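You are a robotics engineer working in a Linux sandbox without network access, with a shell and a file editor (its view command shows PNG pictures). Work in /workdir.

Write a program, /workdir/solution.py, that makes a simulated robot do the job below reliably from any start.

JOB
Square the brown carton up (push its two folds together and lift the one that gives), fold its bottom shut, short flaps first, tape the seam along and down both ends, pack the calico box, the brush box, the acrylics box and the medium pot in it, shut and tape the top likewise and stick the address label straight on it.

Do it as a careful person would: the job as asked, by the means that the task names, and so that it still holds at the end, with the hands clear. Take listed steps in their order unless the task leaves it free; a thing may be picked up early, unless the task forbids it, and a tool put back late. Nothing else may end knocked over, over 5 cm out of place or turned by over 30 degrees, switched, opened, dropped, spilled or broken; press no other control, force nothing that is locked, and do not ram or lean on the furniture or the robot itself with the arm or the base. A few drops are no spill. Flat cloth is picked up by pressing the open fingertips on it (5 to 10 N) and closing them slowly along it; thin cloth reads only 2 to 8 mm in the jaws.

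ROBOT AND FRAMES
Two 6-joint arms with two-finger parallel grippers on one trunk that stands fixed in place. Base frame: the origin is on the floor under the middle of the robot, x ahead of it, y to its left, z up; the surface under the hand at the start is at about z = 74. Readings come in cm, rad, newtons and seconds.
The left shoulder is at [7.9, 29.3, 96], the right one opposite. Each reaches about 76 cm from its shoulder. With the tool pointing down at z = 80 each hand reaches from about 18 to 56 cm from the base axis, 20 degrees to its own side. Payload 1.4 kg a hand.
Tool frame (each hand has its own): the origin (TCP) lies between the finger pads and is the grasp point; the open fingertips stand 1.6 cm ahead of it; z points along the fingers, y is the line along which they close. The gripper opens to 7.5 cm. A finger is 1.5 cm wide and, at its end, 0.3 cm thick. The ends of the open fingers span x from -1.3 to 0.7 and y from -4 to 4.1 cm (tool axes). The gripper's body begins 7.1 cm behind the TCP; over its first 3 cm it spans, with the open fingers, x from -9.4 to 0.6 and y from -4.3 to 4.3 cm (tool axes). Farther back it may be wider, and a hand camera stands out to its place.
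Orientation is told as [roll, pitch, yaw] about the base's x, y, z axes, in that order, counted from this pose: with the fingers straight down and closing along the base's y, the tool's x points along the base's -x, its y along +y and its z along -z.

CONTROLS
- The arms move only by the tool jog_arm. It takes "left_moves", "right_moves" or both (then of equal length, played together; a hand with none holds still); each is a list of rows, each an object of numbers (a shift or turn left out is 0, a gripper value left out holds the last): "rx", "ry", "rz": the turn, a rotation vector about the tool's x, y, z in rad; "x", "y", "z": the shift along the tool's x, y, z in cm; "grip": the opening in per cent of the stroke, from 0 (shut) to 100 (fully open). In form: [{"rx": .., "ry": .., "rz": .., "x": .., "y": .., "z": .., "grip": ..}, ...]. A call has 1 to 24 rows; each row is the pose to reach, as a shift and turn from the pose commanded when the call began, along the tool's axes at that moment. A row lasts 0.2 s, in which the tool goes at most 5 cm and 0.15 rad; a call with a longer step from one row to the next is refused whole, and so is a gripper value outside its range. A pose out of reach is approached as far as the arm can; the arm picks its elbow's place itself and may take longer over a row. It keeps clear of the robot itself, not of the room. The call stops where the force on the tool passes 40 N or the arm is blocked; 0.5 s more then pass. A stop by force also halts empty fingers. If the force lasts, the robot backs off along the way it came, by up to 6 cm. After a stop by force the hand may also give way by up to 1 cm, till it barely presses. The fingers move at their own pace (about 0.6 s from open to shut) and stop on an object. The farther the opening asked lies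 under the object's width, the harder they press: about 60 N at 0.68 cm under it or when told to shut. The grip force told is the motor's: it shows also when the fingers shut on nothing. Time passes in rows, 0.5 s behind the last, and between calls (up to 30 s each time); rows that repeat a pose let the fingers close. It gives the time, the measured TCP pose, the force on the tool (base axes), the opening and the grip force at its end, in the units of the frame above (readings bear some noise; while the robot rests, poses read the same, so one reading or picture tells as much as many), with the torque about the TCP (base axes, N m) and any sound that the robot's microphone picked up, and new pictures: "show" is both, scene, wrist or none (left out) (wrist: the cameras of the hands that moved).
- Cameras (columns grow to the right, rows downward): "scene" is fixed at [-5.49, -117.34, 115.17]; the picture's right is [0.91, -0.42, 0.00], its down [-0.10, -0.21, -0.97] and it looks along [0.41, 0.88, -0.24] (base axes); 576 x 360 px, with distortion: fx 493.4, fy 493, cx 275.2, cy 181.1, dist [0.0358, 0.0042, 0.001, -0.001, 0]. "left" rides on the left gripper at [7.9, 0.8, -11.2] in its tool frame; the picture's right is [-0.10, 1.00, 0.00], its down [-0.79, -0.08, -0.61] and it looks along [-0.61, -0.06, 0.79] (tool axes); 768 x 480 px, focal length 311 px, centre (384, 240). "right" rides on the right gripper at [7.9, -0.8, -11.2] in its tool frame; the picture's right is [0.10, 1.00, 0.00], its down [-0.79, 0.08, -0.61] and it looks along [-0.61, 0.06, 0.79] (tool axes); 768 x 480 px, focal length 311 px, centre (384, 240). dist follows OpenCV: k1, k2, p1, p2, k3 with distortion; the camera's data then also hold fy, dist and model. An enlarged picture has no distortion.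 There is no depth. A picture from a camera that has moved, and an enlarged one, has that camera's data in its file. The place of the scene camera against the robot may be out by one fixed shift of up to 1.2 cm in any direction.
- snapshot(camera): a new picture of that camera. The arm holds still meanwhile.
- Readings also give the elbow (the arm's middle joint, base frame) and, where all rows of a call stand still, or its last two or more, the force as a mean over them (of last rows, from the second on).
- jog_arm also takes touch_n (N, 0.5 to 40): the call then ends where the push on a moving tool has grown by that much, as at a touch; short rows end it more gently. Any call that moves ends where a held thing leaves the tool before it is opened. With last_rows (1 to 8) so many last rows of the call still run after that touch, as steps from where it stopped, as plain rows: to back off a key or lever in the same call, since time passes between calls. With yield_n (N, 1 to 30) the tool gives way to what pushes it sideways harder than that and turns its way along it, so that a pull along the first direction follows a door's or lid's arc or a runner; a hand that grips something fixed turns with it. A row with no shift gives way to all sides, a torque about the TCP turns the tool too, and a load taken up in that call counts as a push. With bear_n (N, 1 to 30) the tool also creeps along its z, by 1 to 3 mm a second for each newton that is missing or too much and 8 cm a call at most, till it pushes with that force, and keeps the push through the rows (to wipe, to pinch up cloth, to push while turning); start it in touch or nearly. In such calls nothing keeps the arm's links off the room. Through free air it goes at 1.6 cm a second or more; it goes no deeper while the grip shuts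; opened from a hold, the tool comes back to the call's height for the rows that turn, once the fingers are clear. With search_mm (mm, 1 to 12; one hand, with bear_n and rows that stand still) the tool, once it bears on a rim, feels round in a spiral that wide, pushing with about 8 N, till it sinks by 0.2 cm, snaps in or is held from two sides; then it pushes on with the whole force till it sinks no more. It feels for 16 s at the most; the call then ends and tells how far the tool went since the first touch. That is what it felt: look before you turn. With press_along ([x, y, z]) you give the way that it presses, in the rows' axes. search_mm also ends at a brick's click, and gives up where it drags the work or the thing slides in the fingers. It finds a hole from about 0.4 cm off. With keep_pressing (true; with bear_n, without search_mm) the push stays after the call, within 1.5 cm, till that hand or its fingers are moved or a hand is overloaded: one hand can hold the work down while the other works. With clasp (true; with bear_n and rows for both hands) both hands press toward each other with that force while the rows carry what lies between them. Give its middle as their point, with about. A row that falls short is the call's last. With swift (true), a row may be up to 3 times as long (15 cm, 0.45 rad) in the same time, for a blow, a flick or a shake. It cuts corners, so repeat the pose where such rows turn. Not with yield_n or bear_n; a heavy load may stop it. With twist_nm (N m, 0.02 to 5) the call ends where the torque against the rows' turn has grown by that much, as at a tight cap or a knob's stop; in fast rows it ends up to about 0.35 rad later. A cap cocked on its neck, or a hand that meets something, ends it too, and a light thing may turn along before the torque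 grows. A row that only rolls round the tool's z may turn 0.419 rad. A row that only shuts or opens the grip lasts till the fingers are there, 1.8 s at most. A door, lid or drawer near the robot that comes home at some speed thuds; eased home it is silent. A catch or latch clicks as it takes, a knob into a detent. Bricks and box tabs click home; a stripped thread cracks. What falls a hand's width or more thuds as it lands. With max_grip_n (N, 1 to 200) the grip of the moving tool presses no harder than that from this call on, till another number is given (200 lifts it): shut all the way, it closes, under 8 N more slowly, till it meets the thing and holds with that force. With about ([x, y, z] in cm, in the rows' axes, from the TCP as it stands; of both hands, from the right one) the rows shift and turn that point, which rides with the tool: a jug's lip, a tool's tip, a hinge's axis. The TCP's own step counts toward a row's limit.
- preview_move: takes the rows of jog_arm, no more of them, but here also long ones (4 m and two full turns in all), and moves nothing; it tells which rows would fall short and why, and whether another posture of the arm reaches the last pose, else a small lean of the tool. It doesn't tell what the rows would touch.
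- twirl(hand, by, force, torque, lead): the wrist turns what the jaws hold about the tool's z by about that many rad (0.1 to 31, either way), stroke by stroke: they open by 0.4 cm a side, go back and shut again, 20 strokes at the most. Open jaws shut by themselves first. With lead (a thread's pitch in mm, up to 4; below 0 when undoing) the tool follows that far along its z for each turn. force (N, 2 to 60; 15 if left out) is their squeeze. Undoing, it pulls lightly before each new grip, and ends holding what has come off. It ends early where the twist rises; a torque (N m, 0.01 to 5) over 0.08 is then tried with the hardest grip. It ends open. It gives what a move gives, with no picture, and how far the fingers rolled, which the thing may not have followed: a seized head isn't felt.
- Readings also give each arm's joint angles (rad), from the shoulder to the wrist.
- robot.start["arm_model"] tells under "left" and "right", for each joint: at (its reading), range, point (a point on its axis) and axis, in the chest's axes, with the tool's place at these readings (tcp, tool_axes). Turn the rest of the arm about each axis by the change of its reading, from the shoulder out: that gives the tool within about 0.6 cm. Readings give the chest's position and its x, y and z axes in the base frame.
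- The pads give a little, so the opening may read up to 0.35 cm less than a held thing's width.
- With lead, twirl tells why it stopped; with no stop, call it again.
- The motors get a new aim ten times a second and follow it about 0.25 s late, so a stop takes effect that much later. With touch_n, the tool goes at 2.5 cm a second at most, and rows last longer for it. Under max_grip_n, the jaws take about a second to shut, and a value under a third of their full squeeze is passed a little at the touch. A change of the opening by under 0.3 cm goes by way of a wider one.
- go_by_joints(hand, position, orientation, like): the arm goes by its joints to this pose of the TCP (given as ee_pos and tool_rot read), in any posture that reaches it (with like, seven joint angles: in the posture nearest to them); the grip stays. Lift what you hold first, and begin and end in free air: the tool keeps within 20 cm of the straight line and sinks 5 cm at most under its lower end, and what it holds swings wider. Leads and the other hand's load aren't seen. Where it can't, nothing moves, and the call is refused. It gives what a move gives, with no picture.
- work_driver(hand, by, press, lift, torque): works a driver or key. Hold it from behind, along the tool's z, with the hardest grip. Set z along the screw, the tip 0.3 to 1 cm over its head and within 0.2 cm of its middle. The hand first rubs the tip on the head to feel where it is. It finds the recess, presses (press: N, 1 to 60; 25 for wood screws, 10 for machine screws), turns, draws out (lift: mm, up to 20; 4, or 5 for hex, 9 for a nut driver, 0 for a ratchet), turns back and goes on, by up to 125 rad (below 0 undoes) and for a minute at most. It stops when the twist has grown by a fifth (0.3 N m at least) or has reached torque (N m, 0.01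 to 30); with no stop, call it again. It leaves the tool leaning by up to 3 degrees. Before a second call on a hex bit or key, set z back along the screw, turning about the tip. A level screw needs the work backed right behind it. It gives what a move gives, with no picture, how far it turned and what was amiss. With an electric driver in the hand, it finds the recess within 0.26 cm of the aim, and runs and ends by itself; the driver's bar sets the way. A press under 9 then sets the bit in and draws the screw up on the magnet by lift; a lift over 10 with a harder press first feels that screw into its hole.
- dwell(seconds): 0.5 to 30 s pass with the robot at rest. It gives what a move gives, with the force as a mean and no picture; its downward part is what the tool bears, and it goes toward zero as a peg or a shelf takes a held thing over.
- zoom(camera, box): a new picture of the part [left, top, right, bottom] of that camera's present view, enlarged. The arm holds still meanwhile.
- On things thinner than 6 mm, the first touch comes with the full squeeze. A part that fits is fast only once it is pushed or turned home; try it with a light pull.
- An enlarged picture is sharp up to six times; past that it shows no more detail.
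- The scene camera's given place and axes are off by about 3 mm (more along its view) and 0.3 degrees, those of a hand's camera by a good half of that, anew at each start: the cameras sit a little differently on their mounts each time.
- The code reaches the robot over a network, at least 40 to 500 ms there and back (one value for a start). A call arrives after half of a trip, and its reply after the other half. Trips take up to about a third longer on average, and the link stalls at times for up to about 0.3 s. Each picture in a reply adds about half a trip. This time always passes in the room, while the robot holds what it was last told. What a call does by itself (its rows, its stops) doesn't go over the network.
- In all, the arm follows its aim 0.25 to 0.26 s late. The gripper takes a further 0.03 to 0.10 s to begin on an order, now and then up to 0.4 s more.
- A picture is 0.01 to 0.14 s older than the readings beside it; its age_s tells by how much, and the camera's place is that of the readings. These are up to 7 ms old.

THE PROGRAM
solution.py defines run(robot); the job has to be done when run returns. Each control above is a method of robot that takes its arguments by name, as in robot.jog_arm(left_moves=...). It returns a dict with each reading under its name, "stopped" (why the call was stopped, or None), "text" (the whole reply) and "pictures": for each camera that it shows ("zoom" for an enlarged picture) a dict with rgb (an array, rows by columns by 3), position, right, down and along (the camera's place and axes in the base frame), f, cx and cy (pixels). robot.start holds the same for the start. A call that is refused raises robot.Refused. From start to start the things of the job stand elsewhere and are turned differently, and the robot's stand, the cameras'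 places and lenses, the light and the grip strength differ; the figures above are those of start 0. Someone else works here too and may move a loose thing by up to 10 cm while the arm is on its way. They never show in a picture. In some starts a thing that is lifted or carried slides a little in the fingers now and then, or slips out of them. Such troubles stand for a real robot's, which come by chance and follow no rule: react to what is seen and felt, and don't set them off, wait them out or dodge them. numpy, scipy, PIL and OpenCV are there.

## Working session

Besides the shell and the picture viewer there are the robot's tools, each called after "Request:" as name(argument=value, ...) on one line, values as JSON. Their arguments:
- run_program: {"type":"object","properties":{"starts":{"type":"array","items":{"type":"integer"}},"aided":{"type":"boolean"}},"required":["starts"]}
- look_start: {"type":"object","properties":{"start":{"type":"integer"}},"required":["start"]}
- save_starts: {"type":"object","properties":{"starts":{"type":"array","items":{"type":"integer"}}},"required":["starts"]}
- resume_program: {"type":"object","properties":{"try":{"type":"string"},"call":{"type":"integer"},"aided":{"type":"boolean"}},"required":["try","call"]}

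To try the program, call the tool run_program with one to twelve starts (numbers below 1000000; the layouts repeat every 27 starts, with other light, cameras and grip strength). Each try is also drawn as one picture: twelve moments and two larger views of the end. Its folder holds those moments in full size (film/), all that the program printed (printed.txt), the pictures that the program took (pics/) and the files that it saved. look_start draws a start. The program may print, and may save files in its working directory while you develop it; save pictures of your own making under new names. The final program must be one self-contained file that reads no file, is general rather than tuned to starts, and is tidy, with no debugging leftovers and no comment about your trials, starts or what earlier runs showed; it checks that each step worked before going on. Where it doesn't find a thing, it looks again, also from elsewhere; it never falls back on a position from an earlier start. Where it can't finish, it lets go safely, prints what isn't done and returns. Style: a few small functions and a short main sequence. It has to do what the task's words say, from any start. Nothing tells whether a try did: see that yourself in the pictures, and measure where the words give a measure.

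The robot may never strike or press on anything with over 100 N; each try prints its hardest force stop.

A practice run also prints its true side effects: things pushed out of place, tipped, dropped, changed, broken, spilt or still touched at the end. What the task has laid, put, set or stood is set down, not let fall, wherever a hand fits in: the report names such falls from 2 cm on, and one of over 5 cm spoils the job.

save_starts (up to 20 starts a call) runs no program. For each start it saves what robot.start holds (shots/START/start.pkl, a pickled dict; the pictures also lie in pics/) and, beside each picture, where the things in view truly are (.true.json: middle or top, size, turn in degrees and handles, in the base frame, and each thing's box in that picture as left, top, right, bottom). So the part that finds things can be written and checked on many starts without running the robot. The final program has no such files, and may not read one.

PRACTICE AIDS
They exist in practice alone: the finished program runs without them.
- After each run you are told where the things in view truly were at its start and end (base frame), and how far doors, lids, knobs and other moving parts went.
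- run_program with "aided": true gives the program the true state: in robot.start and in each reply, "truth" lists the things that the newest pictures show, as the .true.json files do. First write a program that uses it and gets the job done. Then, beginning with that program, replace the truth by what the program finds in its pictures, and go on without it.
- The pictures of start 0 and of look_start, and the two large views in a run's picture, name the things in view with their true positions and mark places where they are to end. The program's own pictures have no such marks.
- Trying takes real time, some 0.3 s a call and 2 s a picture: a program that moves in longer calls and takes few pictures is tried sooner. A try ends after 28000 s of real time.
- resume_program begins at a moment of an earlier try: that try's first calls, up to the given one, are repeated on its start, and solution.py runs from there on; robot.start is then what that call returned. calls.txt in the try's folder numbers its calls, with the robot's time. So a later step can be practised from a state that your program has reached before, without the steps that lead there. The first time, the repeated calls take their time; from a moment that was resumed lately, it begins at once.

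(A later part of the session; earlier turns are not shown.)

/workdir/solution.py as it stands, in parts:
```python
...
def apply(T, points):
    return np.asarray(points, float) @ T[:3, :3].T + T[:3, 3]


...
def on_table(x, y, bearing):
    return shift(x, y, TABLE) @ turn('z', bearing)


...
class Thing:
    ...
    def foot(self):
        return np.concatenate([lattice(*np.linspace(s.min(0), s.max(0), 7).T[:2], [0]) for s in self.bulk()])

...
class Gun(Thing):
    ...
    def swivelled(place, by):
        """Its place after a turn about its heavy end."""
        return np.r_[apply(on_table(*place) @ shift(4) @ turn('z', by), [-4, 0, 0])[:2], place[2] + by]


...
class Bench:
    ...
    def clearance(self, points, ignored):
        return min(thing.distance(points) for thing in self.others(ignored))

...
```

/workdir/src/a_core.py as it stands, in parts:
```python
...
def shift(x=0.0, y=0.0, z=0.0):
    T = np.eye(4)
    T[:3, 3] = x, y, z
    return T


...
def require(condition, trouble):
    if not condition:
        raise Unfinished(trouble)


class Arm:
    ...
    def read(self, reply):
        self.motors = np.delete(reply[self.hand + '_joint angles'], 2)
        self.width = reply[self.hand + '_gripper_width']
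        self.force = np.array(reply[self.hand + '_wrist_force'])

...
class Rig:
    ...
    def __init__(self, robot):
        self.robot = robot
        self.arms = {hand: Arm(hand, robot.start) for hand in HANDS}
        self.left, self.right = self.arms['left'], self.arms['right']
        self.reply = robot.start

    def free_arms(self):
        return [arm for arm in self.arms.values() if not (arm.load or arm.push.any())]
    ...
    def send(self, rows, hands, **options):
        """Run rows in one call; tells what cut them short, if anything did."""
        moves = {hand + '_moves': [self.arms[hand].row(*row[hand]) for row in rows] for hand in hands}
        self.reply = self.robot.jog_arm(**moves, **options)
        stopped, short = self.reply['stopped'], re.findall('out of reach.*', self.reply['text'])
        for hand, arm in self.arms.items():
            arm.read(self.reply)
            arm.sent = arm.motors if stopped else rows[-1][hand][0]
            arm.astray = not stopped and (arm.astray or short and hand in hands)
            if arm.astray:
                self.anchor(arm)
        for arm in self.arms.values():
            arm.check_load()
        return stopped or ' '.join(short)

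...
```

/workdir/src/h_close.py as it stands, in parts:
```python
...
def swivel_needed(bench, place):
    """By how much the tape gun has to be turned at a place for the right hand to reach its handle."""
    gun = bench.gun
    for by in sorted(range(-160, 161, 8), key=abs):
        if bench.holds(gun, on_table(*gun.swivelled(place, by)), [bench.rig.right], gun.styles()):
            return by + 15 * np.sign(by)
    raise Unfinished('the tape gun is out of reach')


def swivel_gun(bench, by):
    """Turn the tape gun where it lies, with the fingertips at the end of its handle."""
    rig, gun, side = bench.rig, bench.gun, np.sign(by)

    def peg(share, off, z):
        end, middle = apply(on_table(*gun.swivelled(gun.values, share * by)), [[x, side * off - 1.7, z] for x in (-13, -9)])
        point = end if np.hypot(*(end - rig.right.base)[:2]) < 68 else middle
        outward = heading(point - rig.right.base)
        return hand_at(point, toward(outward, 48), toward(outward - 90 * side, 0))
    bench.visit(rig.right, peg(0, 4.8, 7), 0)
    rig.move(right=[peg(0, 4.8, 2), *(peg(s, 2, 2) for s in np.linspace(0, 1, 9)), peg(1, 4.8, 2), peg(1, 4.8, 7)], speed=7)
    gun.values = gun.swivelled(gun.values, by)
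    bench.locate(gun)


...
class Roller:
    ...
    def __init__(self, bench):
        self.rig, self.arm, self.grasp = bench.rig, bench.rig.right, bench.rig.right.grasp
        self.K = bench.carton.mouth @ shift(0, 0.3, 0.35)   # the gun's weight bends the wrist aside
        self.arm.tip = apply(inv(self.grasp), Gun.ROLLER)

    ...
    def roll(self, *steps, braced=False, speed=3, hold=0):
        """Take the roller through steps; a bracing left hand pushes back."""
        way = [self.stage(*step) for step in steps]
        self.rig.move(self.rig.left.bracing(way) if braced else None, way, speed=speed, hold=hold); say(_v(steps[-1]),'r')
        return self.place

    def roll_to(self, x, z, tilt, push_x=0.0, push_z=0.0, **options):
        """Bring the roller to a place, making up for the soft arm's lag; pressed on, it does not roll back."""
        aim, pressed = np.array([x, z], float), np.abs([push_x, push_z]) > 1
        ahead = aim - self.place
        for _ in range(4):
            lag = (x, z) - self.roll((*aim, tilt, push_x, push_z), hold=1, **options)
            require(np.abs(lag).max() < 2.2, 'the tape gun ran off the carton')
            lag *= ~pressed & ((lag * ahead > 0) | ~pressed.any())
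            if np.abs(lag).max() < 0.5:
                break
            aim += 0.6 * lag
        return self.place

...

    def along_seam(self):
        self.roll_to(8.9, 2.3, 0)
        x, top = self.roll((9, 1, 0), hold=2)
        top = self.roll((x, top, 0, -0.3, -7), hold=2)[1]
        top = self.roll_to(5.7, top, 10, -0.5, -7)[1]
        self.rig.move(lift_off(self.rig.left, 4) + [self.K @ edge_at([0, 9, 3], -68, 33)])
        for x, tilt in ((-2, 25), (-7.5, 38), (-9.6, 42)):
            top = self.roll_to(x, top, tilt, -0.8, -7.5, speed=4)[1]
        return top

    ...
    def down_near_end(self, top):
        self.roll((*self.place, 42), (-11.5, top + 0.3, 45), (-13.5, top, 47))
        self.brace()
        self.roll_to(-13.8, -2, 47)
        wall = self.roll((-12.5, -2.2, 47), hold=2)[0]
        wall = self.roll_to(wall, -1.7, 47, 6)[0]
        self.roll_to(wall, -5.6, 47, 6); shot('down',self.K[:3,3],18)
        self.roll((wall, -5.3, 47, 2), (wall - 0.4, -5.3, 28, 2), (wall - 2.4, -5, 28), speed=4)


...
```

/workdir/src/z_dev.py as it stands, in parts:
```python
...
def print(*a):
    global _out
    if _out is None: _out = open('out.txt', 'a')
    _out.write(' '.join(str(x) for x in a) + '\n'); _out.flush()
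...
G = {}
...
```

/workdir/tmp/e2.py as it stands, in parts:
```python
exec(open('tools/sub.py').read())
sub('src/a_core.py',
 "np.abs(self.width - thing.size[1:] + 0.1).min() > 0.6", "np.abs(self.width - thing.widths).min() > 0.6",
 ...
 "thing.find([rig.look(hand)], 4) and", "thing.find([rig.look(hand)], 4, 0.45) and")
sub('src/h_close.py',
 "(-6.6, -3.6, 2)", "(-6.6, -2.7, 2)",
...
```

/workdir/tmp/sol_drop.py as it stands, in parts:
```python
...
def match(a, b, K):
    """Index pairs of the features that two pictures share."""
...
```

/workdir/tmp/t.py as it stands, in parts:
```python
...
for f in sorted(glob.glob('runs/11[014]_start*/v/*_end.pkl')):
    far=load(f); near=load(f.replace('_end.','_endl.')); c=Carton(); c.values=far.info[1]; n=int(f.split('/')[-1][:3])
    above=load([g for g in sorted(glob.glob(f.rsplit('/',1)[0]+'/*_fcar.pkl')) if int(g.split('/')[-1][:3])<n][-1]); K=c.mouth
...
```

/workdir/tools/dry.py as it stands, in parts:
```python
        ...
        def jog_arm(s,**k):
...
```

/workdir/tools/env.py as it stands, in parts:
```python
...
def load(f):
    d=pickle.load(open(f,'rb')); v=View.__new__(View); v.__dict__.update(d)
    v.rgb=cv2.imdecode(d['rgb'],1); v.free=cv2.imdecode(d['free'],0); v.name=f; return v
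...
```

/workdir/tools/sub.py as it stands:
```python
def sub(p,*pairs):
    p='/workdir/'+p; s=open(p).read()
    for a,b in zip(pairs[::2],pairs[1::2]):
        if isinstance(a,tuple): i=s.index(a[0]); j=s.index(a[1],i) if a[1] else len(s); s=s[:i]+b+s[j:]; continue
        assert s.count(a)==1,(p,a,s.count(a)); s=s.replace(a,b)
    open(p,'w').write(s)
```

```bash
cd /workdir && cat > tools/corner2.py <<'P'
import glob,re,pickle,sys,numpy as np
from scipy.optimize import least_squares
from scipy.spatial.transform import Rotation as Ro
for f in sorted(sum([glob.glob(f'runs/{a}_start*/out.txt') for a in sys.argv[1:]],[])):
    try: log={n:r for n,k,r in pickle.load(open(f.replace('out.txt','log.pkl'),'rb'))}
    except Exception: continue
    L=open(f).read().split('\n'); top=False; s=int(f.split('start')[1].split('/')[0])
    for i,l in enumerate(L):
        if 'checkpoint pack' in l or 'stand3' in l or 'fold3' in l: top=True
        if re.match(r'\[\d+\] -13\.5,\S*,47\.0 ',l):
            N=lambda x:int(x[1:x.index(']')]); n=N(l)
            press=[N(x) for x in L[i:i+40] if re.match(r'\[\d+\] -\d+\.\d,-[012]\.\d,47\.0,[4-7]',x)]
            down=[N(x) for x in L[i:i+50] if re.match(r'\[\d+\] -\d+\.\d,-[56]\.\d,47\.0,[4-7]',x)]
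            if not press or not down: continue
            o=[]
            for k in (n-1,press[0]-1,*press[:1],down[-1]):
                T={t['name']:t for t in log[k].get('truth',[])}
                try:
                    g=T['red tape gun']; e='top' if top else 'bottom'
                    a,b=(np.array(T[f'brown carton {w} {e} flap']['pivot']) for w in('front','back')); m=(a+b)/2-[0,0,4.8]
                    w=[np.array(T[f'brown carton {w} wall']['centre']) for w in('left','right') if f'brown carton {w} wall' in T][0]; m[2]=w[2]; p,q=w,2*m-w
                except (KeyError,IndexError): o.append('?'); continue
                x=(q-p)*[1,1,0]; x/=np.linalg.norm(x); x*=np.sign(x[0]); C=np.c_[x,np.cross([0,0,1],x),[0,0,1]]
                c=(np.array(g['centre'])-(p+q)/2)@C; h=(np.array(g['handles'][0])-g['centre'])@C
                R0=(Ro.from_euler('x',90+8*(k>=n),degrees=True)*Ro.from_euler('z',-45,degrees=True))
                def res(v):
                    R=(Ro.from_rotvec(v)*R0).as_matrix(); W=C@R; y=np.radians(g['yaw'])
                    return np.r_[(R@[-9.4,-1.7,0]-h)/.05,(np.degrees(np.arccos(R[2,2]))-g['tilt'])/.3,(W[1,0]*np.cos(y)-W[0,0]*np.sin(y))/.004]
                v=least_squares(res,[0,0,0]).x; R=(Ro.from_rotvec(v)*R0).as_matrix(); r=c+R@[14.15,-5.05,-.15]
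                o.append(f"{r[0]:5.1f},{r[1]:4.1f},{r[2]-4.9:4.1f} y{np.degrees(np.arcsin(R[0,2])):+.0f}"+(f" t{np.degrees(np.arctan2(R[0,0],-R[2,0])):.0f}" if k==press[0] else '')+''.join(w[:1] for w in log[k].get('heard','').split(', ')).ljust(2))
            ok=any('rip' in log[k].get('heard','') for k in range(n+1,down[0]))
            print(f[5:8],f'{s:3d}','T' if top else 'B','ok  ' if ok else 'FAIL',log[n].get('heard',' ')[0],'|'.join(o))
P
python3 tools/corner2.py 111 114 118 | sort -k4,4 -s | grep -v '?|?|?|?'
```

```text
111  82 B FAIL    -9.6,-0.0, 1.2 y+0  |-12.6, 0.2,-1.7 y+3  |-12.6,-0.3,-1.2 y+2 t49  |-12.5,-0.7,-5.5 y+1  
111  85 T FAIL    -8.8, 0.8, 1.3 y+2  |-12.7, 4.2,-1.6 y+8  |-12.7, 4.1,-1.3 y+7 t49  |-12.5, 4.1,-5.0 y+6  
114 117 T FAIL    -9.3,-0.1, 1.3 y+2  |-12.7, 0.5,-2.0 y+3  |-12.4,-0.6,-1.4 y+1 t50  |-12.5,-0.5,-5.6 y+2r 
114 117 T FAIL    -9.5,-0.3, 1.2 y+2  |-12.7, 0.1,-2.7 y+4  |-12.4,-0.9,-1.9 y+1 t50  |-12.5,-0.9,-5.7 y-1r 
114 129 T FAIL    -9.1,-0.3, 1.3 y+0  |-12.5, 0.4,-1.5 y+2  |-12.6,-0.8,-1.3 y+2 t49  |-12.4, 0.4,-4.9 y+2r 
114 129 T FAIL    -9.5,-0.2, 1.3 y+2  |-12.7, 1.0,-1.4 y+4  |-12.5,-0.0,-0.9 y+3 t50  |-12.4, 0.4,-4.9 y+2r 
111 104 B ok      -9.2, 1.3, 1.2 y+4r |-12.7, 1.7,-1.6 y+5  |-12.4, 1.0,-1.0 y+2 t54r |-12.4, 1.7,-5.0 y-1r 
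111 104 T ok      -8.8, 0.1, 1.3 y+0  |-12.6, 0.9,-1.9 y+3  |-12.6, 0.1,-1.3 y+2 t51r |-12.4, 0.2,-5.3 y-0rsr
111 107 B ok      -9.2,-0.1, 1.1 y-1  |-12.6, 0.1,-2.0 y+2  |-12.5,-0.2,-1.5 y-0 t50r |-12.5,-0.1,-5.5 y-1r 
111 107 T ok      -8.6, 0.1, 1.3 y+0  |-12.6, 1.2,-1.6 y+3  |-12.5, 0.3,-0.6 y-2 t52r |-12.5, 0.5,-4.9 y-4rsr
111  81 B ok      -8.9,-0.3, 1.3 y-0r |-12.6, 0.6,-2.3 y+3  |-12.5,-0.3,-2.1 y-1 t51r |-12.6,-0.0,-5.8 y-4r 
111  81 T ok      -9.2,-0.6, 1.2 y-0r |-12.4, 1.0,-1.1 y+3  |-12.6, 0.1,-0.7 y+1 t49r |-12.5, 0.6,-4.9 y+1sr
111  83 B ok      -9.1, 0.1, 1.3 y+1r |-12.7, 1.6,-1.3 y+6  |-12.5, 0.3,-1.0 y-0 t54r |-12.7, 0.3,-4.9 y-3r 
111  83 T ok      -8.7,-1.0, 1.3 y+1  |-12.6, 0.5,-1.9 y+5  |-12.7,-0.3,-1.2 y+1 t50r |-12.6,-0.6,-5.2 y-4rsr
111  84 B ok      -9.1,-0.1, 1.2 y-1  |-12.6, 0.4,-2.1 y+3  |-12.6,-0.1,-1.8 y-2 t53r |-12.6, 0.5,-5.3 y-4r 
111  84 T ok      -8.5, 0.5, 1.2 y+1  |-12.6, 1.6,-2.1 y+5  |-12.5, 0.7,-1.4 y+4 t51r |-12.6, 0.8,-5.3 y+3rsr
111  85 B ok      -9.2,-1.0, 1.3 y+0r |-12.6, 0.2,-1.8 y+3  |-12.5,-0.8,-1.5 y+0 t52r |-12.4,-0.5,-5.1 y-3r 
111  85 T ok      -8.8,-0.4, 1.4 y+0r |-12.7, 1.3,-1.1 y+4  |-12.7, 0.5,-0.5 y+1 t49r |-12.5, 0.5,-4.9 y-2  
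111  88 B ok      -9.0,-1.1, 1.3 y-0r |-12.6, 0.5,-2.0 y+2  |-12.6,-0.8,-1.7 y-3 t52r |-12.6,-0.8,-5.2 y-8r 
111  89 B ok      -9.0,-1.0, 1.3 y+0r |-12.5, 0.0,-1.8 y+3  |-12.5,-1.2,-1.6 y+0 t53r |-12.6,-1.0,-4.9 y-5r 
111  89 T ok      -8.9,-0.8, 1.3 y-0r |-12.5, 1.2,-0.8 y+4  |-12.6, 0.2,-0.3 y+1 t50r |-12.6, 0.2,-4.6 y-2  
111  93 B ok      -8.8,-0.7, 1.3 y-0  |-12.5,-0.1,-2.1 y+4  |-12.5,-0.9,-2.3 y+2 t49r |-12.3,-0.9,-5.5 y+0r 
111  93 T ok      -9.3,-0.4, 1.3 y-0  |-12.5, 0.4,-1.4 y+2  |-12.5,-0.4,-1.3 y+1 t48r |-12.5,-0.2,-5.3 y+1rsr
111  98 B ok      -8.6,-0.5, 1.3 y+0  |-12.4, 0.6,-2.2 y+3  |-12.5,-0.1,-2.1 y+2 t51r |-12.7,-0.4,-5.7 y-6r 
111  99 B ok      -8.7,-0.2, 1.3 y+1  |-12.5, 0.4,-2.7 y+3  |-12.7,-0.2,-2.4 y+1 t48r |-12.4,-0.3,-6.2 y-1r 
111  99 B ok      -8.9, 0.3, 1.3 y-1  |-12.5, 1.5,-2.6 y+1  |-12.5, 0.4,-2.3 y-2 t51r |-12.6, 0.5,-6.0 y-5r 
111  99 B ok      -9.2, 0.5, 1.4 y-1r |-12.6, 0.8,-2.5 y+2  |-12.4, 0.2,-2.0 y+1 t49r |-12.6, 0.3,-6.0 y-1r 
111  99 B ok      -8.8, 0.2, 1.4 y-1  |-12.7, 0.7,-2.1 y+2  |-12.6, 0.1,-1.9 y+0 t48r |-12.6, 0.4,-5.7 y+0r 
111  99 B ok   r  -9.0, 0.2, 1.3 y-1  |-12.5, 1.4,-2.0 y+2  |-12.5, 0.6,-1.8 y-1 t51r |-12.6, 0.8,-5.3 y-3r 
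111  99 B ok   r  -9.0,-0.2, 1.4 y-1  |-12.6, 1.1,-1.7 y+2  |-12.5, 0.1,-1.2 y-2 t51r |-12.7, 0.3,-5.1 y-4r 
114 113 B ok      -8.8,-1.1, 1.3 y+1  |-12.6, 0.1,-1.4 y+4  |-12.5,-0.7,-1.3 y+1 t51r |-12.6,-0.5,-5.0 y-0r 
114 113 T ok      -8.9,-0.7, 1.2 y+1  |-12.8, 0.9,-1.4 y+3  |-12.5, 0.1,-0.8 y+2 t49r |-12.6,-0.2,-4.7 y-1r 
114 114 B ok      -8.9,-1.2, 1.3 y+0  |-12.6,-0.3,-1.2 y+2  |-12.6,-1.3,-1.2 y+1 t49r |-12.6,-0.9,-4.8 y+1r 
114 114 T ok      -8.8,-0.8, 1.2 y+1  |-12.6, 1.1,-1.6 y+4  |-12.5,-0.1,-1.0 y+2 t50r |-12.5,-0.1,-5.2 y-1rsr
114 117 B ok      -8.5,-0.9, 1.3 y+1  |-12.6,-0.2,-2.5 y+4  |-12.6,-1.3,-2.3 y-2 t52sr|-12.6,-1.1,-5.9 y-7r 
114 117 B ok      -8.8,-0.6, 1.3 y+1  |-12.7, 0.3,-2.0 y+3  |-12.5,-0.8,-1.7 y-1 t52r |-12.8,-0.6,-5.3 y-7r 
114 117 T ok      -9.7,-0.0, 1.1 y+2  |-12.5, 0.4,-2.2 y+3  |-12.5,-0.7,-1.6 y+1 t49r |-12.6,-0.5,-5.7 y+2rsr
114 118 B ok      -8.9, 0.1, 1.2 y-0  |-12.6, 0.8,-2.0 y+2  |-12.5,-0.0,-2.0 y+2 t49r |-12.7, 0.0,-5.9 y-0r 
114 118 T ok      -9.0, 0.1, 1.2 y-0  |-12.6, 1.0,-1.7 y+3  |-12.5, 0.2,-1.2 y+1 t51r |-12.5, 0.0,-5.2 y-2rsr
114 119 B ok      -9.0,-0.5, 1.2 y+0  |-12.6, 0.3,-1.9 y+2  |-12.6,-0.4,-1.9 y+1 t49r |-12.5,-0.5,-5.4 y-1r 
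114 119 T ok      -8.9,-0.2, 1.3 y-0  |-12.7, 0.6,-2.1 y+3  |-12.5,-0.2,-1.6 y+0 t49r |-12.5,-0.0,-5.6 y-2rsr
114 122 B ok      -9.3,-0.3, 1.2 y+1r |-12.5, 0.5,-1.5 y+3  |-12.5,-0.3,-1.0 y-2 t52r |-12.6, 0.3,-5.1 y-4r 
114 122 T ok      -8.5, 0.2, 1.3 y+1r |-12.7, 1.0,-1.9 y+3  |-12.6, 0.1,-1.3 y+2 t50r |-12.5, 0.1,-5.2 y-0rsr
114 123 B ok      -9.0,-0.8, 1.1 y-0  |-12.6, 0.1,-2.1 y+3  |-12.5,-0.6,-1.8 y-1 t52r |-12.8,-0.2,-5.5 y-5r 
114 123 T ok      -8.9,-0.4, 1.2 y+1  |-12.6, 0.5,-2.1 y+2r |-12.5,-0.1,-1.4 y+0 t49  |-12.4,-0.3,-5.6 y-1rsr
114 124 B ok      -8.9,-0.8, 1.3 y+1  |-12.5, 0.4,-1.6 y+3  |-12.5,-0.5,-1.4 y+0 t51r |-12.7,-0.4,-5.4 y-1  
114 128 B ok      -8.9,-0.4, 1.4 y+0  |-12.6, 0.6,-1.8 y+2  |-12.6,-0.2,-1.7 y+1 t49r |-12.5,-0.1,-5.4 y+1r 
114 129 B ok      -8.9,-0.4, 1.3 y+0r |-12.4, 0.0,-1.3 y+2  |-12.6,-0.8,-1.3 y+2 t50r |-12.6,-0.4,-4.9 y-1r 
114 129 T ok      -9.0,-0.6, 1.2 y+1r |-12.6, 0.3,-1.7 y+1  |-12.4,-0.7,-1.3 y+2 t50r |-12.5,-0.5,-5.4 y+1rsr
114 130 B ok      -9.1, 0.7, 1.3 y+2  |-12.6, 1.0,-1.8 y+4  |-12.5, 0.4,-1.3 y-1 t52r |-12.6, 0.3,-5.6 y-4r 
114 130 T ok      -9.0,-0.1, 1.3 y+0  |-12.7, 0.8,-1.4 y+3  |-12.6,-0.4,-1.2 y-1 t49r |-12.5,-0.2,-4.9 y-2rsr
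118 132 B ok      -9.1,-0.4, 1.2 y+0  |-12.6, 0.7,-2.1 y+4  |-12.6,-0.1,-2.0 y-1 t52r |-12.5,-0.1,-5.4 y-6r 
118 132 T ok      -8.7,-0.1, 1.2 y+1  |-12.7, 1.3,-1.6 y+3  |-12.5, 0.3,-1.2 y+2 t49r |-12.5, 0.3,-5.3 y+0rsr
118 133 B ok      -8.8,-0.1, 1.3 y+1  |-12.7, 0.5,-1.9 y+2  |-12.5,-0.1,-1.8 y+1 t50r |-12.5, 0.1,-5.2 y+1r 
118 133 T ok      -8.6,-0.4, 1.3 y+1  |-12.6, 0.7,-2.0 y+4  |-12.5,-0.4,-1.5 y+2 t49r |-12.5,-0.3,-5.7 y+2rsr
118 135 B ok      -9.0,-0.6, 1.2 y+0  |-12.5, 0.7,-1.5 y+3  |-12.4,-0.1,-1.3 y+2 t49r |-12.5, 0.3,-5.4 y+0  
118 136 B ok      -9.5,-0.8, 1.3 y-1  |-12.7, 0.4,-1.7 y+3  |-12.5,-0.6,-1.4 y-0 t51r |-12.6,-0.3,-5.2 y-3r 
118 136 T ok      -9.2,-0.7, 1.3 y+0  |-12.7, 0.9,-1.7 y+3  |-12.4, 0.1,-0.6 y+0 t50r |-12.4,-0.0,-4.9 y-1sr
118 137 B ok      -9.1,-0.6, 1.3 y+2r |-12.5,-0.3,-1.6 y+4  |-12.6,-0.9,-1.2 y-1 t52r |-12.5,-0.7,-5.1 y-5r 
118 137 T ok      -8.8,-0.8, 1.2 y+2  |-12.7, 0.6,-1.8 y+4  |-12.5,-0.5,-1.6 y+3 t50r |-12.5,-0.6,-5.5 y-1rsr
118 137 T ok      -8.8,-0.5, 1.3 y-0  |-12.7, 0.8,-1.4 y+4  |-12.5,-0.1,-0.7 y-1 t51r |-12.6, 0.2,-5.0 y-3rsr
118 138 B ok      -8.9,-0.1, 1.3 y+2  |-12.7, 0.3,-2.3 y+5  |-12.4,-0.1,-2.0 y+1 t52r |-12.6, 0.4,-5.7 y-1r 
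118 138 T ok      -8.1, 0.4, 1.3 y+4r |-12.6, 1.3,-1.7 y+5  |-12.5, 0.3,-1.0 y-0 t51r |-12.5, 0.5,-5.1 y-1rsr
118 142 B ok      -8.6,-0.5, 1.3 y+0  |-12.5, 0.5,-2.1 y+3  |-12.4,-0.4,-2.2 y+2 t50r |-12.4,-0.1,-5.8 y+1r 
118 142 T ok      -8.8,-0.7, 1.3 y+0  |-12.7, 0.4,-2.1 y+4  |-12.5,-0.3,-1.0 y+1 t50r |-12.5,-0.5,-5.1 y+2rsr
118 144 B ok      -9.3, 0.2, 1.3 y+0r |-12.6, 1.0,-2.2 y+3  |-12.5,-0.2,-2.1 y+2 t50r |-12.5,-0.1,-5.6 y+0r 
118 148 B ok      -8.8,-0.7, 1.3 y+0  |-12.6, 0.2,-2.4 y+2  |-12.5,-0.7,-2.0 y+1 t51r |-12.4,-0.6,-5.8 y-2r 
118 148 T ok      -8.5,-0.5, 1.3 y+0  |-12.5, 0.7,-2.2 y+3  |-12.6,-0.2,-2.0 y+3 t49r |-12.5,-0.5,-5.5 y-2rsr
118 151 B ok      -9.3,-1.0, 1.2 y-1r |-12.6,-0.2,-1.9 y+2  |-12.6,-0.9,-1.9 y+2 t49r |-12.6,-0.6,-5.6 y+0r 
118 151 T ok   r  -8.9, 0.5, 1.3 y+3  |-12.7, 0.7,-3.5 y+5  |-12.7,-0.1,-2.8 y+3 t49r |-12.4,-0.3,-6.6 y-1rsr
118 156 B ok      -8.8, 0.1, 1.3 y+0  |-12.5, 0.7,-2.2 y+3  |-12.5,-0.1,-2.0 y-2 t52r |-12.5, 0.4,-5.4 y-4r 
118 156 T ok      -8.8, 0.2, 1.3 y-0  |-12.6, 1.2,-1.8 y+2  |-12.5, 0.3,-1.4 y+1 t49r |-12.5, 0.2,-5.4 y-1rsr
```

```bash
cd /workdir && python3 - <<'P'
exec(open('tools/sub.py').read())
sub('src/a_core.py','''        self.reply = robot.start

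''','''        self.reply, self.heard = robot.start, ''

''','''        self.reply = self.robot.jog_arm(**moves, **options)
''','''        self.reply = self.robot.jog_arm(**moves, **options)
        self.heard += str(self.reply.get('heard', ''))
''')
sub('src/h_close.py','shift(0, 0.3, 0.35)   # the gun','shift(0, 0.45, 0.35)   # the gun',
"require(np.abs(lag).max() < 2.2, 'the tape gun ran","require(np.abs(lag).max() < 3.6, 'the tape gun ran",
'''    def along_seam(self):
        self.roll_to(8.9, 2.3, 0)
        x, top = self.roll((9, 1, 0), hold=2)
        top = self.roll((x, top, 0, -0.3, -7), hold=2)[1]
        top = self.roll_to(5.7, top, 10, -0.5, -7)[1]
''','''    def line_up(self, press_on, aside):
        """Past a corner the roller lays tape only in line with the strip: try to both sides till the tape is heard."""
        K = self.K
        for more in (0, -0.8, 0.8, 0):
            self.K, self.rig.heard = K @ shift(y=aside + more), ''
            surface = press_on()
            if 'rip' in self.rig.heard or G.get('dry'):
                break
        return surface

    def press_on_top(self):
        self.roll_to(8.9, 2.3, 0)
        x, top = self.roll((9, 1, 0), hold=2)
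        return self.roll((x, top, 0, -0.3, -7), hold=2)[1]

    def press_on_near_end(self):
        self.roll_to(-13.8, -2, 47)
        wall = self.roll((-12.5, -2.2, 47), hold=2)[0]
        return min(self.roll_to(wall, -1.7, 47, 6)[0], wall + 1.3)   # the carton may slide

    def along_seam(self):
        top = self.line_up(self.press_on_top, -0.25)
        top = self.roll_to(5.7, top, 10, -0.5, -7)[1]
''','''        self.roll_to(-13.8, -2, 47)
        wall = self.roll((-12.5, -2.2, 47), hold=2)[0]
        wall = self.roll_to(wall, -1.7, 47, 6)[0]
        self.roll_to(wall, -5.6''','''        wall = self.line_up(self.press_on_near_end, -0.45)
        self.roll_to(wall, -5.6''')
P
sed -i "s/int(f.split('\/')\[-1\]\[:3\])/int(f.split('\/')[-1].split('_')[0])/" pm; ls runs/125_start196/pics/*.png | xargs -n1 basename | sed 's/.png//' | sort -n | tr '\n' ' ' | tail -c 1500; ./pm 125:196 604 660 5 320
```

```text
 387_left 389_left 397_right 399_left 401_left 405_left 415_left 417_right 421_right 428_left 436_right 438_right 440_right 458_right 467_right 480_left 482_left 487_right 489_left 492_right 495_right 498_left 500_right 502_right 515_right 525_right 527_right 529_right 531_right 538_right 567_right 570_right 572_left 578_right 580_left 582_right 585_right 588_left 590_right 592_right 602_right 604_right 606_right 608_right 615_right 623_right 625_left 627_right 631_right 634_left 636_right 639_right 641_right 648_right 651_right 654_right 656_right 664_right 666_left 668_right 671_right 673_left 682_right 684_right 691_right 693_right 698_right 700_left 702_right 705_right 708_left 710_right 717_right 719_right 721_right 723_right 725_right 730_right 732_left 734_right 736_right 738_right 741_left 754_right 756_right 758_right 760_right 762_right 764_right 769_right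 771_left 773_right 776_right 780_left 782_right 784_right 786_right 788_right 790_right 795_right 797_right 799_right 801_right 803_right 808_right 810_left 813_right 815_right 817_right 819_right 821_right 826_right 828_left 830_right 832_right 834_right 836_right 838_right 843_right 845_left 847_right 849_right 852_right 854_right 856_right 861_right 863_left 865_right 867_right 869_right 871_right 873_right 878_right 880_left 882_right 884_right 886_right 888_right 891_right 896_right 898_left 900_right 902_right 904_right 906_right 908_right 913_right 915_left 917_right 919_right 921_right 923_right 925_right 
```

View /workdir/tmp/m.png

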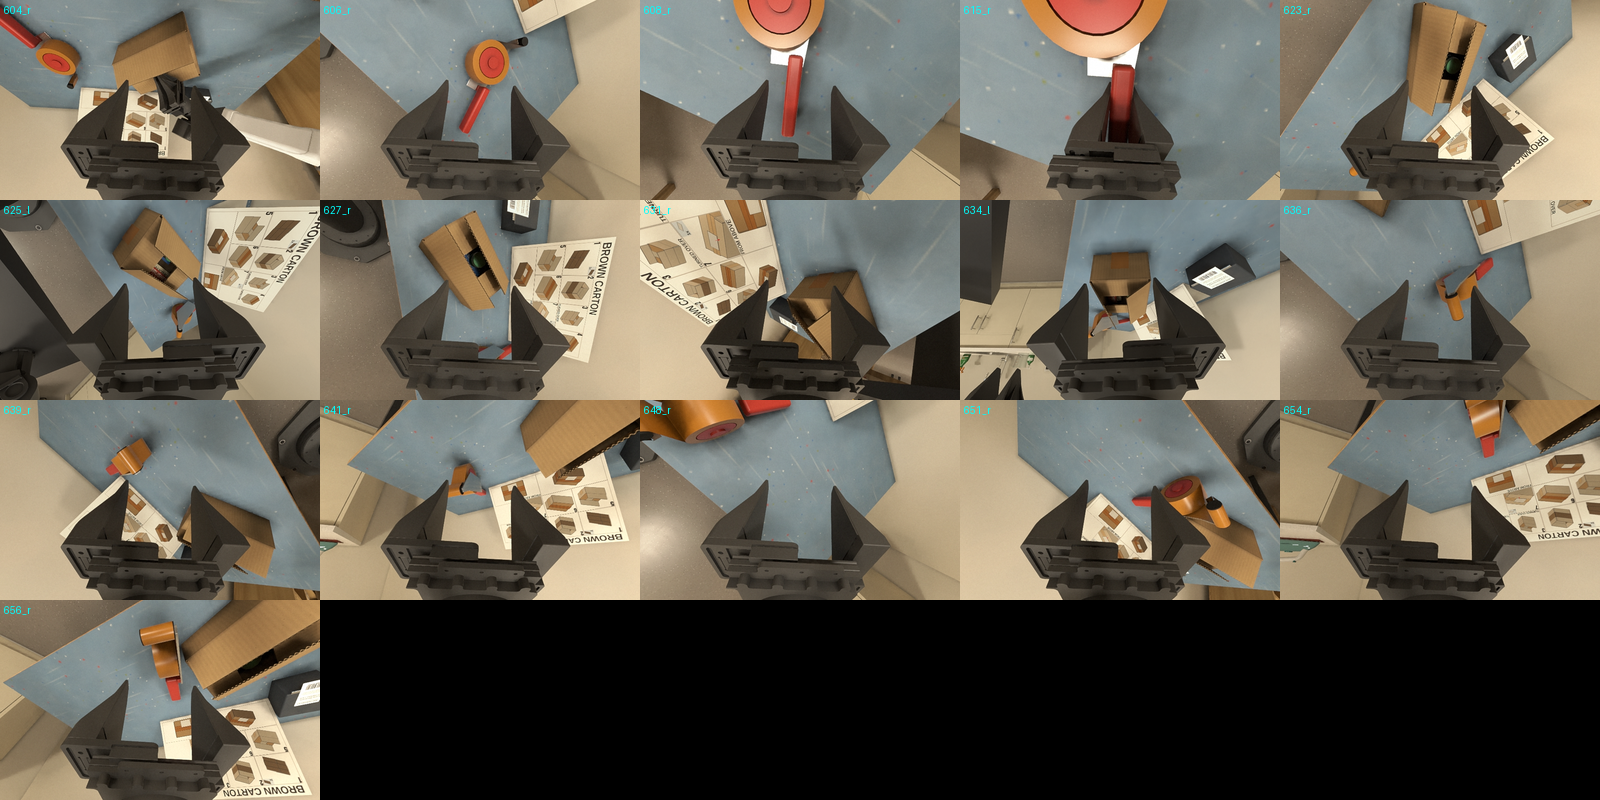

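```bash
cd /workdir && ./pm 125:196 682 762 6 270; sed -n '/^class Thing/,/^class Gun/p' src/e_things.py
```

```text
class Thing:
    """A rigid thing on the table: the prisms that show its colours, and its x, y and bearing."""
    weight, grip_force, slack = 1.0, 30, 1.6

    def __init__(self, name, colours, solids, symmetry=180, values=(45, -15, 0)):
        self.name, self.colours, self.solids, self.symmetry = name, colours, solids, symmetry
        self.size = np.r_[np.ptp(solids[0], axis=0)[:2], solids[0][:, 2].max()]
        self.values, self.widths = np.array(values, float), self.size[1:] - 0.1

    @property
    def pose(self):
        return on_table(*self.values[:3])

    def shape(self, values):
        return [apply(on_table(*values), solid) for solid in self.solids]

    def bulk(self):
        return self.solids

    def foot(self):
        return np.concatenate([lattice(*np.linspace(s.min(0), s.max(0), 7).T[:2], [0]) for s in self.bulk()])

    def distance(self, points):
        local = apply(inv(self.pose), points)
        return min(np.maximum(s.min(0) - 9 * UP - local, local - s.max(0)).max(-1).min() for s in self.bulk())

    def grasp(self, bearing=0, along=0, lean=0, side=0):
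        """The tool's pose in the thing's frame."""
        tips = turn('z', bearing) @ shift(along, 0, max(self.size[2] - 2.7, 0.6))
        return tips @ turn('x', side) @ turn('y', lean) @ DOWN @ shift(*-TIP)

    def styles(self):
        """The ways to grasp it, each with how awkward it is."""
        slack = min(self.size[0] / 2 - 2.2, 5)
        options = itertools.product(range(0, 360, max(self.symmetry, 20)), {slack * k / 2 for k in range(-2, 3)},
                                    range(-30, 31, 10), (0, -12, 12))
        return {style: np.abs(style) @ [0, 0.4, 0.07, 0.2] for style in options}

    def slices(self):
        levels = {z for solid in self.solids for z in solid[:, 2]}
        return [(z, [solid[solid[:, 2] == z] for solid in self.solids if z in solid[:, 2]]) for z in levels]

    def fits(self, views, reach):
        bearings = self.values[2] + wrap(np.arange(0, self.symmetry, 6), self.symmetry)
        colours = self.colours + ['card'] * (reach < 6 and 'cream' in self.colours)   # cream in the hand's shadow
        guesses = self.values, np.array(spot(views, colours, self.slices(), self.values, reach, bearings))
        return [fit(views[-4:], colours, self.shape, guess, np.array([1, 1, 6]), 0.6) for guess in guesses]

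    def find(self, views, reach, least=0.6):
        """Search so far round its last place; tells whether it is there."""
        return self.accept(self.fits(views, reach), least)

    def stays(self, view):
        """Whether a close view, which shows only a part of it, still has it in its place."""
        twin = copy.copy(self)
        return twin.find([view], 5, 0.36) and close(self.pose, twin.pose, 2, 12)

    def accept(self, fits, least=0.6):
        self.hunch, support = max(fits, key=lambda found: found[1])
        if support > least:
            self.values = self.hunch
        return support > least


class Gun(Thing):
```

View /workdir/tmp/m.png

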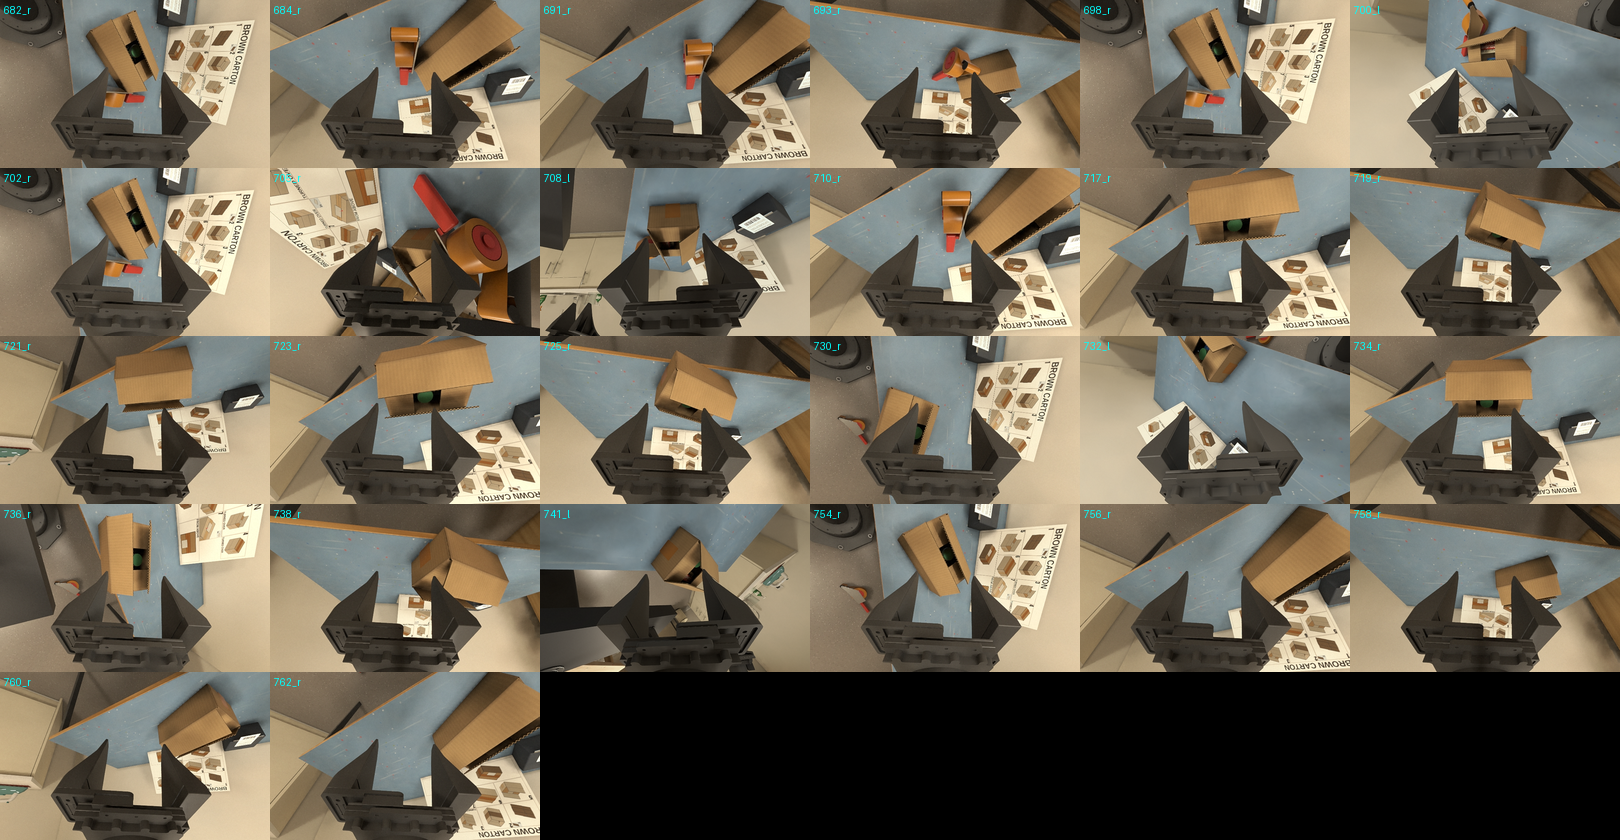

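```bash
cd /workdir && python3 - <<'P'
exec(open('tools/sub.py').read())
sub('src/h_close.py','''    gun = bench.gun
    for by in sorted(range(-160, 161, 8), key=abs):
''','''    gun = bench.gun

    def cost(by):
        swept = [apply(on_table(*gun.swivelled(place, share * by)), gun.foot()) for share in np.linspace(0.3, 1, 8)]
        return abs(by) * (1 + max(2 - bench.clearance(np.concatenate(swept), gun), 0))
    for by in sorted(range(-208, 209, 8), key=cost):
''','for s in np.linspace(0, 1, 9)), peg','for s in np.linspace(0, 1, 11)), peg')
P
./go end; ./dryall 2 21 | cut -c1-120; ./final; cp solution.py bak/solution_128.py; cp -r src bak/src_128; grep -n "heard" solution.py
```

```text
slide_flat>touch_folds lE n=1: 2: 0.3 finA-calic0
fold_flaps>roll_right_flap lC n=2: 2: 0.0 body-carton4, 21: 0.0 body-carton4
bar_long_flaps>visit>T LR n=2: 21: 1.8 tipA-body, 2: 2.0 tipA-body
close_carton>bar_long_flaps LR n=2: 2: 2.2 tipA-body, 21: 2.2 tipA-body
close_carton>bar_long_flaps lC n=2: 2: -0.2 body-carton4, 21: -0.2 body-carton4
lean run_tape right n=2: 2: -13 , 21: -11 
roll_to>roll LR n=2: 2: 3.1 tipA-groller, 21: 3.1 tipA-groller
lean along_seam left n=2: 2: -14 , 21: -10 
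run_tape>along_seam LR n=2: 2: 3.1 tipA-groller, 21: 3.1 tipA-groller
down_near_end>roll rK n=2: 2: 2.0 motor-trunk, 21: 2.0 motor-trunk
lean brace left n=1: 2: -10 
brace blockl n=1: 2: -0.3 F20
roll_to>roll rK n=2: 2: 1.7 motor-trunk, 21: 1.7 motor-trunk
carry>take lE n=1: 2: 0.5 finA-addre0
lean lower_in right n=2: 2: -9 , 21: -9 
set_walls blockl n=1: 21: -0.3 F13
next_lift>lift_carton lC n=1: 21: -1.4 body-carton4
carry>take rT n=1: 21: 0.7 cam-table
carry>put_down rT n=1: 21: 0.7 cam-table
put_down>let_go rT n=1: 21: 0.7 cam-table
2069 lines; longest 129 ; over 120: 13
316:        self.reply, self.heard = robot.start, ''
347:        self.heard += str(self.reply.get('heard', ''))
1794:        """Past a corner the roller lays tape only in line with the strip: try to both sides till the tape is heard."""
1797:            self.K, self.rig.heard = K @ shift(y=aside + more), ''
1799:            if 'rip' in self.rig.heard:
23:13:57
```

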